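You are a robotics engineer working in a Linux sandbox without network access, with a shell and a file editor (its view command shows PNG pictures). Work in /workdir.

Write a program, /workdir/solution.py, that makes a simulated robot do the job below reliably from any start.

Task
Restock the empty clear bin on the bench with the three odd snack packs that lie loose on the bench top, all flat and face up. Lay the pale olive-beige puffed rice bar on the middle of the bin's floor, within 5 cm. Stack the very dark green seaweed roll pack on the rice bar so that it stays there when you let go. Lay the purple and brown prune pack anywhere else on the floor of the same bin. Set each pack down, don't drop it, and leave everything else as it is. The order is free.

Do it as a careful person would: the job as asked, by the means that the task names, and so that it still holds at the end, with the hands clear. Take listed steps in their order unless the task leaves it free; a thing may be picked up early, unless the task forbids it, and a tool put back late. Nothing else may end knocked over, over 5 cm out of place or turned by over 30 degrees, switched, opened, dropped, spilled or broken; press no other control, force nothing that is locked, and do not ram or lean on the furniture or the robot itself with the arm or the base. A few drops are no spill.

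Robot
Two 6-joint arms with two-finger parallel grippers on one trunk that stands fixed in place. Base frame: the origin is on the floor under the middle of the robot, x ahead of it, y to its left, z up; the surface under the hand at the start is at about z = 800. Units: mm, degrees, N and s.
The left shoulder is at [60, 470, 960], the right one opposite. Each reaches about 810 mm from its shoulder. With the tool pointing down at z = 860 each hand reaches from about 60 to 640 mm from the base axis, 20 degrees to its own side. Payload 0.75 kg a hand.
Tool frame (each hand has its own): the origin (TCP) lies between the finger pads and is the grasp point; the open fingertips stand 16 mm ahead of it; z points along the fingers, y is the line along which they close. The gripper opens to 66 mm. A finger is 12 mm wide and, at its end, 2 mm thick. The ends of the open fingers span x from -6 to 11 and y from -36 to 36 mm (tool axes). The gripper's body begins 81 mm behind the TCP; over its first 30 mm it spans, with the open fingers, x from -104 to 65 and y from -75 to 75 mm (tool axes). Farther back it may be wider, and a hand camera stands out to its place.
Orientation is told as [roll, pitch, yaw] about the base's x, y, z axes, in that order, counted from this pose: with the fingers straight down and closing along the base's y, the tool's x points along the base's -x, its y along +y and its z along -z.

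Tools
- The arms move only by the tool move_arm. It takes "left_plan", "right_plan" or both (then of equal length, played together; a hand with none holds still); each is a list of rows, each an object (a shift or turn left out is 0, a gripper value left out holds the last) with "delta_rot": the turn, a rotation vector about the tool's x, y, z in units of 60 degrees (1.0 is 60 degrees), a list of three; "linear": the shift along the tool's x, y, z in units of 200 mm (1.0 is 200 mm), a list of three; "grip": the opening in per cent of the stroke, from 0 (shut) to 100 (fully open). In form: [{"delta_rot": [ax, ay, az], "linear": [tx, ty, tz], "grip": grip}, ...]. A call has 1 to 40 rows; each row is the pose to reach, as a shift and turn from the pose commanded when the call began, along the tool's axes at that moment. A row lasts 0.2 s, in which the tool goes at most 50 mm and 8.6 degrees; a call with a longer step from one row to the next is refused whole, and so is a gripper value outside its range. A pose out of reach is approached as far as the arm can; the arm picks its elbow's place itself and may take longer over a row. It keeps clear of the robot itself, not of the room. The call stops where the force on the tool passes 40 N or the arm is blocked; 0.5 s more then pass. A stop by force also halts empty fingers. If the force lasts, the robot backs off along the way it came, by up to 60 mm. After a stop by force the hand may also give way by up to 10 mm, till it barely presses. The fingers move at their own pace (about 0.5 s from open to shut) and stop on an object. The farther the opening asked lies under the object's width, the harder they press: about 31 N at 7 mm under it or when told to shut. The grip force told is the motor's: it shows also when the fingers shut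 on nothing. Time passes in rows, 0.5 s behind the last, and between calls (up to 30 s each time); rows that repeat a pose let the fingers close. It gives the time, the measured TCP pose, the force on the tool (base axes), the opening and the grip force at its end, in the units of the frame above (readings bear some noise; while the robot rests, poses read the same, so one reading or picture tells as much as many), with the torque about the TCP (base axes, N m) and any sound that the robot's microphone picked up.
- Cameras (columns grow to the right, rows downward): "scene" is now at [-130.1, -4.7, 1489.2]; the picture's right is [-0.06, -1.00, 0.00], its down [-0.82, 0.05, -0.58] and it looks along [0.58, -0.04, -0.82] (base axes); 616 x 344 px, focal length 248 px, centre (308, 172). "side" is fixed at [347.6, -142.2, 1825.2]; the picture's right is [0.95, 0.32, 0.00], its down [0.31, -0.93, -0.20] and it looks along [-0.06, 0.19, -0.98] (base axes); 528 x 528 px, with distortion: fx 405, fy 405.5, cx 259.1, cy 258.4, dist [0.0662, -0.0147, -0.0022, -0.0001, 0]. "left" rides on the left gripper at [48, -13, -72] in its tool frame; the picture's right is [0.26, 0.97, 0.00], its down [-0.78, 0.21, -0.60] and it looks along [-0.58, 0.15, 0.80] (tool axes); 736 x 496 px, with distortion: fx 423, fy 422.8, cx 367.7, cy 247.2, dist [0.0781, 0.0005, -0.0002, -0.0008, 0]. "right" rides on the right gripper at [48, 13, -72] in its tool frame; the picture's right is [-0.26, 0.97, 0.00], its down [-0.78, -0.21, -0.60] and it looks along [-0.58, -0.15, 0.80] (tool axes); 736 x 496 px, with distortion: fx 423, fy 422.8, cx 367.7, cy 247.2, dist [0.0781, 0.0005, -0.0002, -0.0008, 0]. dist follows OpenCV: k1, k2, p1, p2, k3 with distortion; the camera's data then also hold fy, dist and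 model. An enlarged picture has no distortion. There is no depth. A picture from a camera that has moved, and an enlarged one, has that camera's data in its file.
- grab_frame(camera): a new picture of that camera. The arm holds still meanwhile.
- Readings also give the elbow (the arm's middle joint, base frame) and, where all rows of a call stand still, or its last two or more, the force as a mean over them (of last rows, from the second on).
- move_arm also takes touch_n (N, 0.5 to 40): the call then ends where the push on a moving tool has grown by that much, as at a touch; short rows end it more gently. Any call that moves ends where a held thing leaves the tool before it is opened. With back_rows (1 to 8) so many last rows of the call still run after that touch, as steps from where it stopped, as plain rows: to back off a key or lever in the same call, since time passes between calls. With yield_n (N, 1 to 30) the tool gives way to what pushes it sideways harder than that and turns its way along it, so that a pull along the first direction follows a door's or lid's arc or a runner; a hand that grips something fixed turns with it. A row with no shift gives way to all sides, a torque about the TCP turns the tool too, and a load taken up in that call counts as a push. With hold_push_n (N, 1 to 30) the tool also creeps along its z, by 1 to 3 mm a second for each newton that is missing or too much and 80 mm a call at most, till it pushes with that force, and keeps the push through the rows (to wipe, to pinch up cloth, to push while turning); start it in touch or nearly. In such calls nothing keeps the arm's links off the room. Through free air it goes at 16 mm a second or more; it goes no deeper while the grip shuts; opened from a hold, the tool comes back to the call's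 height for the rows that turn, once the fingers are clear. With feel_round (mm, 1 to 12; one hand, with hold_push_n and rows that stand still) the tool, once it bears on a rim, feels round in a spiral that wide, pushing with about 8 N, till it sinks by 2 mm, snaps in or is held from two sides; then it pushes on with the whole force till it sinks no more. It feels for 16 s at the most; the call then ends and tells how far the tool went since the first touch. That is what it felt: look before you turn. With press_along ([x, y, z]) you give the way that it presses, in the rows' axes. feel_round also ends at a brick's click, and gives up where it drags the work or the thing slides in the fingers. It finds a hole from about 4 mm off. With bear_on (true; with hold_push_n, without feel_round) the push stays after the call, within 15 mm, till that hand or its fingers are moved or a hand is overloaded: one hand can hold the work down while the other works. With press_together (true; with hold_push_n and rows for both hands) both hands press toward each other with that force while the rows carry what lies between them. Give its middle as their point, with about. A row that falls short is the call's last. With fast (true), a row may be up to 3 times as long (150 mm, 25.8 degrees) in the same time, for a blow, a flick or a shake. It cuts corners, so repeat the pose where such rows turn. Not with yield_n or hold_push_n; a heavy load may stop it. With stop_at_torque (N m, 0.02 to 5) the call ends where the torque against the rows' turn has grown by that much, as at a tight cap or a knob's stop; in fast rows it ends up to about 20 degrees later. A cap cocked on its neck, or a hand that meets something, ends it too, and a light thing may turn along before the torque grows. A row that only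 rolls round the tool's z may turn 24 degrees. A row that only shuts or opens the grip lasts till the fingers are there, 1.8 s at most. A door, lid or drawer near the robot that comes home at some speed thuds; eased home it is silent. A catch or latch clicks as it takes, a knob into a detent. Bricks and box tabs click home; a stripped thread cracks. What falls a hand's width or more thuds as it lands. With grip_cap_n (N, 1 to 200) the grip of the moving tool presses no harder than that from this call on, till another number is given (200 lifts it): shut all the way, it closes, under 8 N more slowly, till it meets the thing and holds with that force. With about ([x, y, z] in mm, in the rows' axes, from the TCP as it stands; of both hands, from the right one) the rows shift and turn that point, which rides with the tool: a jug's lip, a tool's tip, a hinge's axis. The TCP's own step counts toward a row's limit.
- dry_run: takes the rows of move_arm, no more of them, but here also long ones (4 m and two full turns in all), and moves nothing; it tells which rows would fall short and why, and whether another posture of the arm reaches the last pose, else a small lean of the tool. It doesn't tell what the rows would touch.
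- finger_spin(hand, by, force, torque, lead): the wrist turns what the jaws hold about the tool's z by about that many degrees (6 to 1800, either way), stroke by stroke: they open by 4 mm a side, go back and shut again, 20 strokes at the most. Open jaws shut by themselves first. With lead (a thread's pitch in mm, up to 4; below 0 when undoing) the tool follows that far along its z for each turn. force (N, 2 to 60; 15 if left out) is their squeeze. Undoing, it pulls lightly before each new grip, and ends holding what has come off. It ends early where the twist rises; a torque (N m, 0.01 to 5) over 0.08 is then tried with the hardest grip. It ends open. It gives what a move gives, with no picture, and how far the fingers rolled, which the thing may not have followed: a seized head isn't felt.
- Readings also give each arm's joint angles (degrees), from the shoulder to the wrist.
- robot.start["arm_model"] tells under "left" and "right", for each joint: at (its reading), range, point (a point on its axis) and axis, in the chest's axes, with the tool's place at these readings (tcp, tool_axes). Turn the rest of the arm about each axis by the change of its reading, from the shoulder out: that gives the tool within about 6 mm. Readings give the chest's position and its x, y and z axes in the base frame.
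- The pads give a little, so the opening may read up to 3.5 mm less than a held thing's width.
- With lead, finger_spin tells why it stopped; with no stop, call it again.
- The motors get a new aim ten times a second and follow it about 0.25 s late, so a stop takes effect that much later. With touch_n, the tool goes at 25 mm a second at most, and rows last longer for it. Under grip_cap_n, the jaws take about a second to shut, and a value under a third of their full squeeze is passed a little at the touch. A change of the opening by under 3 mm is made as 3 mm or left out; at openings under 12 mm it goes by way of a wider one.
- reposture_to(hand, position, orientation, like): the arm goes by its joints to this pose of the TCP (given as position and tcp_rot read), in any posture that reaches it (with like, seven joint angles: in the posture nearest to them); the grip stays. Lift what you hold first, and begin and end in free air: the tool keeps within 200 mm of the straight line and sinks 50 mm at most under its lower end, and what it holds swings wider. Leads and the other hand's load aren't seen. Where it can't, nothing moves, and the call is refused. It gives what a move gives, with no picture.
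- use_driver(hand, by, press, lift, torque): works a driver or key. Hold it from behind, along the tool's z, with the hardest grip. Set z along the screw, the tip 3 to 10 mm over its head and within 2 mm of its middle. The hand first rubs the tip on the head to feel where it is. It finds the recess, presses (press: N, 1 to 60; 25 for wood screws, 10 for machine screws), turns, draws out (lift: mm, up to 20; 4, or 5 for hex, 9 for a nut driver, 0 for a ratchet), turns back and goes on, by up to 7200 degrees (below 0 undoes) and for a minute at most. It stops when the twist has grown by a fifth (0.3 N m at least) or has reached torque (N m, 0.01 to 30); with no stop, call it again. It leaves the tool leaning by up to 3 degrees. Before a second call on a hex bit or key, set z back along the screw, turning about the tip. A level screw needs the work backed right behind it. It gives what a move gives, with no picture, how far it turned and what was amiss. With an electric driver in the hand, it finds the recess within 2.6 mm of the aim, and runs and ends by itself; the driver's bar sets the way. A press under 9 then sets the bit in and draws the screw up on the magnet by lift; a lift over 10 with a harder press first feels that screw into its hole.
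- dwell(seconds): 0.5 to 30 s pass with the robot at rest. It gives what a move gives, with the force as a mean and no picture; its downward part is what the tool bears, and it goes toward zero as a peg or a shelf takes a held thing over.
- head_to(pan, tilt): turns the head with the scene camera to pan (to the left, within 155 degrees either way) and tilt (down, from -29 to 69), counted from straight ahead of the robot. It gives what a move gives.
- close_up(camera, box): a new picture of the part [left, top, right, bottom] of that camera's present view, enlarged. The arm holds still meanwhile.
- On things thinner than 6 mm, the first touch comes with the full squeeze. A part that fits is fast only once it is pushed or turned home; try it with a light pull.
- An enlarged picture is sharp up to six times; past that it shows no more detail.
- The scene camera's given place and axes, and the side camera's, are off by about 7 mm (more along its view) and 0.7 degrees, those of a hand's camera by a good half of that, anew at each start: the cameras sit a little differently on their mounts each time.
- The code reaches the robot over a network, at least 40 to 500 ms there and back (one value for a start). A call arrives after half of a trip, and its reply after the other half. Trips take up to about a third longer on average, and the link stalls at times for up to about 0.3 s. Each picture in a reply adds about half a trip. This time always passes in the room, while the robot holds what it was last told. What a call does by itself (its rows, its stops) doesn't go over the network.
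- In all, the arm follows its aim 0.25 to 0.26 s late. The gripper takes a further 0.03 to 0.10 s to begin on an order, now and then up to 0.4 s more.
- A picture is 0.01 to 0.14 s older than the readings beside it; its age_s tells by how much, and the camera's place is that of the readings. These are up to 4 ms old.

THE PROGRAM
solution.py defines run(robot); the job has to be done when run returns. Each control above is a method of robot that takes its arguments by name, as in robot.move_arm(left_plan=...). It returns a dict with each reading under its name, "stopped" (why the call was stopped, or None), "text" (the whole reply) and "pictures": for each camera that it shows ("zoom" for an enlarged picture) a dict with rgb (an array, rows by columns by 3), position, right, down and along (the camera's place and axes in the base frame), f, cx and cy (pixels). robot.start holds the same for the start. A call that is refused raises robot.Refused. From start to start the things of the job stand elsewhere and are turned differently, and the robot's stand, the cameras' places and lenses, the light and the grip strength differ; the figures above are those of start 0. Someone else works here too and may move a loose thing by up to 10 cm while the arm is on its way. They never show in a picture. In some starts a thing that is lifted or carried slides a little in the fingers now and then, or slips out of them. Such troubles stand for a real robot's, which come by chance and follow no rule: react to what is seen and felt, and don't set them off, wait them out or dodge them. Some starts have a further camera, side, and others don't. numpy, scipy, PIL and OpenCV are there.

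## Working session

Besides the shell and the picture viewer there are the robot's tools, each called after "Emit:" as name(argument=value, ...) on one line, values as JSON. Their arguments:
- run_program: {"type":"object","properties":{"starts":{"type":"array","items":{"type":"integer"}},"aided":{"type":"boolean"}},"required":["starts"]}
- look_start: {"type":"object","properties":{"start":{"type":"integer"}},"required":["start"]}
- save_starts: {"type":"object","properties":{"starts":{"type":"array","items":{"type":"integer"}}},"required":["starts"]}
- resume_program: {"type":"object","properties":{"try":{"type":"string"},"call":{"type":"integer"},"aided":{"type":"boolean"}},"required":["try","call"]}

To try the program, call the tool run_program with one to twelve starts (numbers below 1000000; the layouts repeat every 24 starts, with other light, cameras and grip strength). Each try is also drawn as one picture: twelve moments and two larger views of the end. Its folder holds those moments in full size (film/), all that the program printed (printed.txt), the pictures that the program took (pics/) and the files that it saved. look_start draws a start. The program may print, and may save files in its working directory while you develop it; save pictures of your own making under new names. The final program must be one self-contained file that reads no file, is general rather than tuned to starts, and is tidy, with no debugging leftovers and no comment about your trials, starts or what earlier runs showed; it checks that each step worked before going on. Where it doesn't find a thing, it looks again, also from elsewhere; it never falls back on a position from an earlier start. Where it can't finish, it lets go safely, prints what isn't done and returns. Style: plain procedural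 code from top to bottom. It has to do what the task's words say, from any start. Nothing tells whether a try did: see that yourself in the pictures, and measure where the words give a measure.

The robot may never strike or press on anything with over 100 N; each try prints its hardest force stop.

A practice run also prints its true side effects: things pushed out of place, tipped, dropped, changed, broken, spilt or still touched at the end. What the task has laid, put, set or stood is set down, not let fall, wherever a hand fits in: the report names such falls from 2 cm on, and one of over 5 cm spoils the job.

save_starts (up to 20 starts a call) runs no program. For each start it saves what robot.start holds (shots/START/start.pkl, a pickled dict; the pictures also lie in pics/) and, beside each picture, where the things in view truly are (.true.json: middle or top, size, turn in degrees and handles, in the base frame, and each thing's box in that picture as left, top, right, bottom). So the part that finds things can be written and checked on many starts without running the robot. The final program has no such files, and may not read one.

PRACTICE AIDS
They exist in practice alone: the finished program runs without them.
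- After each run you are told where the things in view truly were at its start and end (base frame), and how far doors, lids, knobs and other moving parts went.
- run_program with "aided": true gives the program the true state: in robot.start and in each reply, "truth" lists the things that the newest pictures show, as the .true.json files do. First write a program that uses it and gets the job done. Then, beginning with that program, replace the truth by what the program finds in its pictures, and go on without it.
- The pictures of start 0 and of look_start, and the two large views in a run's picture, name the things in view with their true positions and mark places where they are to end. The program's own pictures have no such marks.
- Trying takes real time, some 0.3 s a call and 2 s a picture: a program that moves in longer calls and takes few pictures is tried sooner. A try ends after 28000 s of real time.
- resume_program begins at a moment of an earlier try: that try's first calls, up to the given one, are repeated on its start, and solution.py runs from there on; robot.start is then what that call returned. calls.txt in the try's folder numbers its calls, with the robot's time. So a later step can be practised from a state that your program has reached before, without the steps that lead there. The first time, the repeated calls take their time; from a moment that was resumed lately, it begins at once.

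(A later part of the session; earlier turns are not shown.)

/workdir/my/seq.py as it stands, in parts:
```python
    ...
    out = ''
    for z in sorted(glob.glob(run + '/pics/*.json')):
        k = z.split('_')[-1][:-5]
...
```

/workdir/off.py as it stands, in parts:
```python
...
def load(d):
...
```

View /workdir/my/a.png

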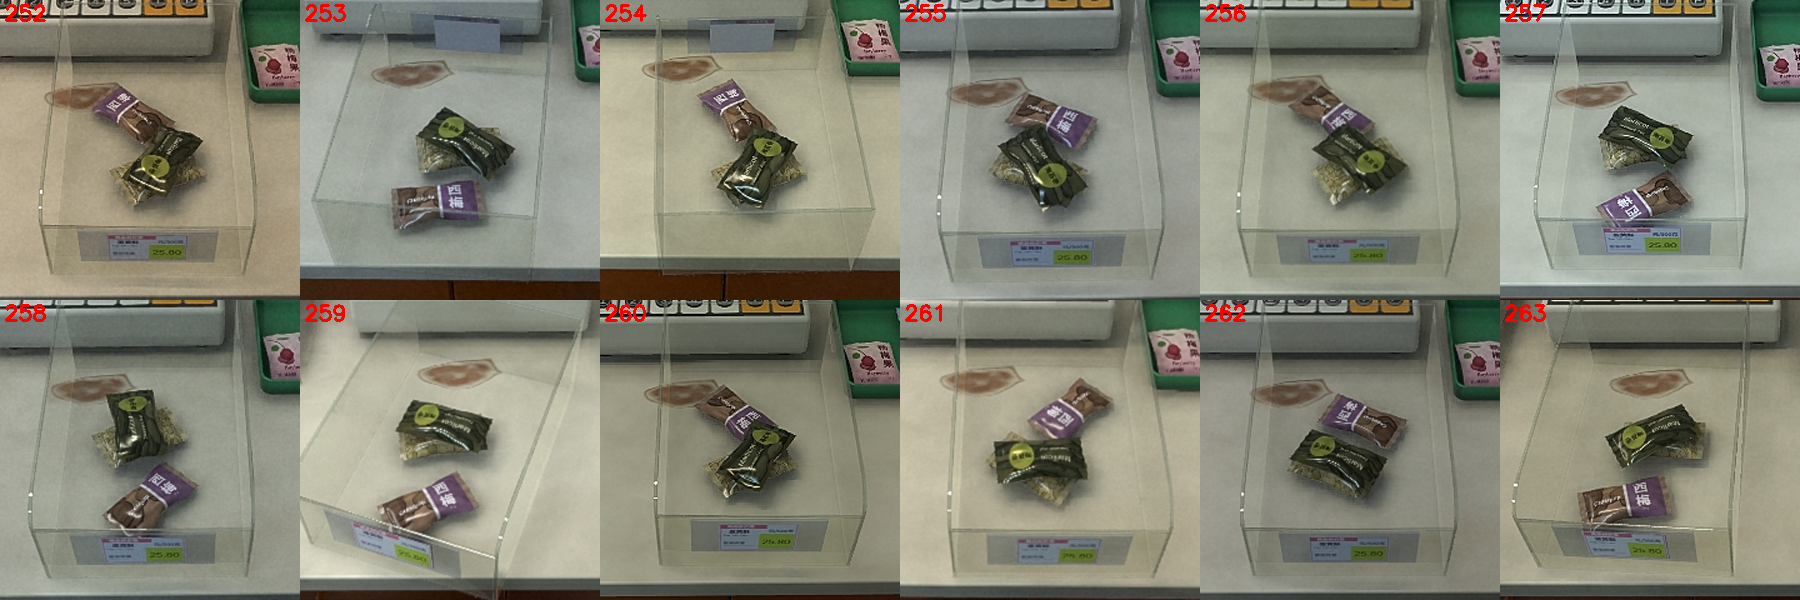

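```bash
cd /workdir && cat > my/seq2.py <<'EOF'
import glob, json, cv2, numpy as np
rows = []
for s in (241, 248, 250, 253):
    run = glob.glob(f'runs/03[01]_start{s}')[0]
    ims, last = [], None
    for z in sorted(glob.glob(run + '/pics/*.json')):
        k = z.split('_')[-1][:-5]; n = z.split('/')[-1][:3]
        if n == '000': continue
        if k in ('left', 'right'): last = z
        if k == 'zoom' and abs(json.load(open(z))['f'] - 430) < 8:
            for p in ([last] if last else []) + [z]:
                im = cv2.imread(p[:-4] + 'png')
                if p is z: h, w = im.shape[:2]; im = im[h // 2 - 90:h // 2 + 110, w // 2 - 90:w // 2 + 230]
                im = cv2.resize(im, (236, 150), interpolation=cv2.INTER_AREA)
                cv2.putText(im, f"{s} {p.split('/')[-1][:3]}", (3, 14), 0, 0.5, (0, 0, 255), 2); ims.append(im)
            last = None
    ims = ims[-8:]
    rows.append(np.hstack(ims + [0 * ims[0]] * (8 - len(ims))))
cv2.imwrite('my/a.png', np.vstack(rows))
EOF
python my/seq2.py
```

```text
(no output)
```

View /workdir/my/a.png

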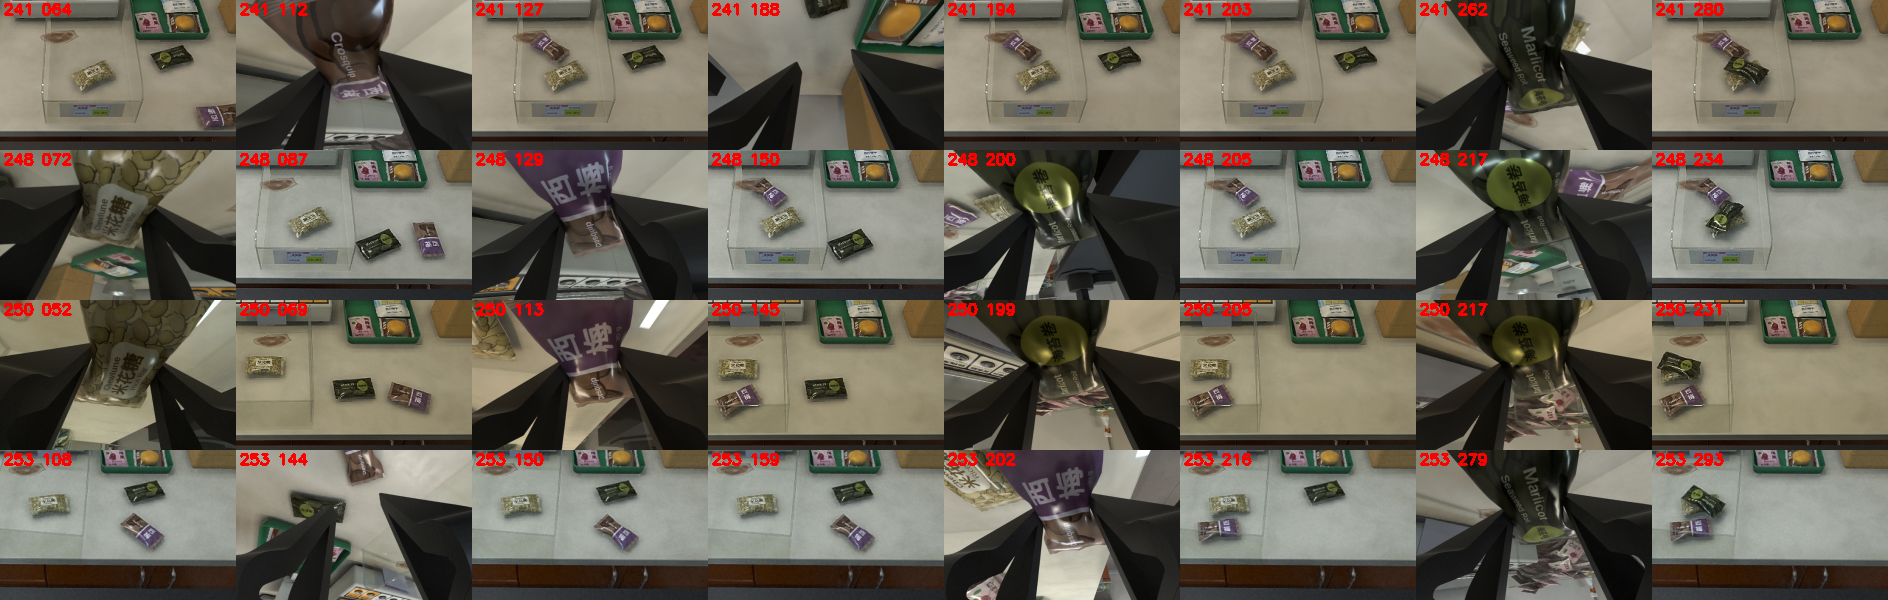

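```bash
cd /workdir && md5sum solution.py runs/030_start240/solution.py runs/031_start252/solution.py && grep -nE 'note\(|truth|open\(|imwrite|pickle|TODO|trial|layout' solution.py; grep -n '#' solution.py | cut -c1-130; grep -n 'print(' solution.py; grep -nE '^(import|from)' solution.py
```

```text
27a118c82726d528df9a014a1b11ec9b  solution.py
27a118c82726d528df9a014a1b11ec9b  runs/030_start240/solution.py
27a118c82726d528df9a014a1b11ec9b  runs/031_start252/solution.py
19:# Mean and spread of each pack's main colour and of its mark, against the bench, as tones() gives them.
31:# The packs are soft: a set opening carries them, a set force would crush them.
41:# Geometry
118:# Shapes
197:# Reading pictures
429:# Planning
666:# Moving
783:# Looking
972:# Handling
1092:    # An arm's error changes with its posture, so it first sees the rice bar from where it is going to stack on it.
1159:           'read': robot.start,  # the newest readings
1160:           'packs': {},  # the packs that are seen lying, by name
1161:           'set down': set(),  # the packs that a hand has laid where they are
1162:           'misses': [],  # the ways that have been tried
1163:           'slant': dict.fromkeys(SHOULDER, np.zeros(3)),  # each arm's error in direction
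1164:           'drift': dict.fromkeys(SHOULDER, np.zeros(5)),  # from the scene camera's places to each arm's readings
1166:           'aim': {},  # the pose that each arm was last told
1167:           'given': {},  # each hand's camera in its tool frame, as told
1168:           'eye': {}}  # the same, as found from the fingers
691:        print(f'A move of the {hand} arm was refused: {refusal}')
1196:        print(f'Not done: the {name} pack is not seen lying {GOAL_WORDS[goal]}.')
1198:        print('Done: the three packs lie in the bin as asked.')
6:import itertools
8:import cv2
9:import numpy as np
10:from scipy import ndimage
11:from scipy.spatial.transform import Rotation
```

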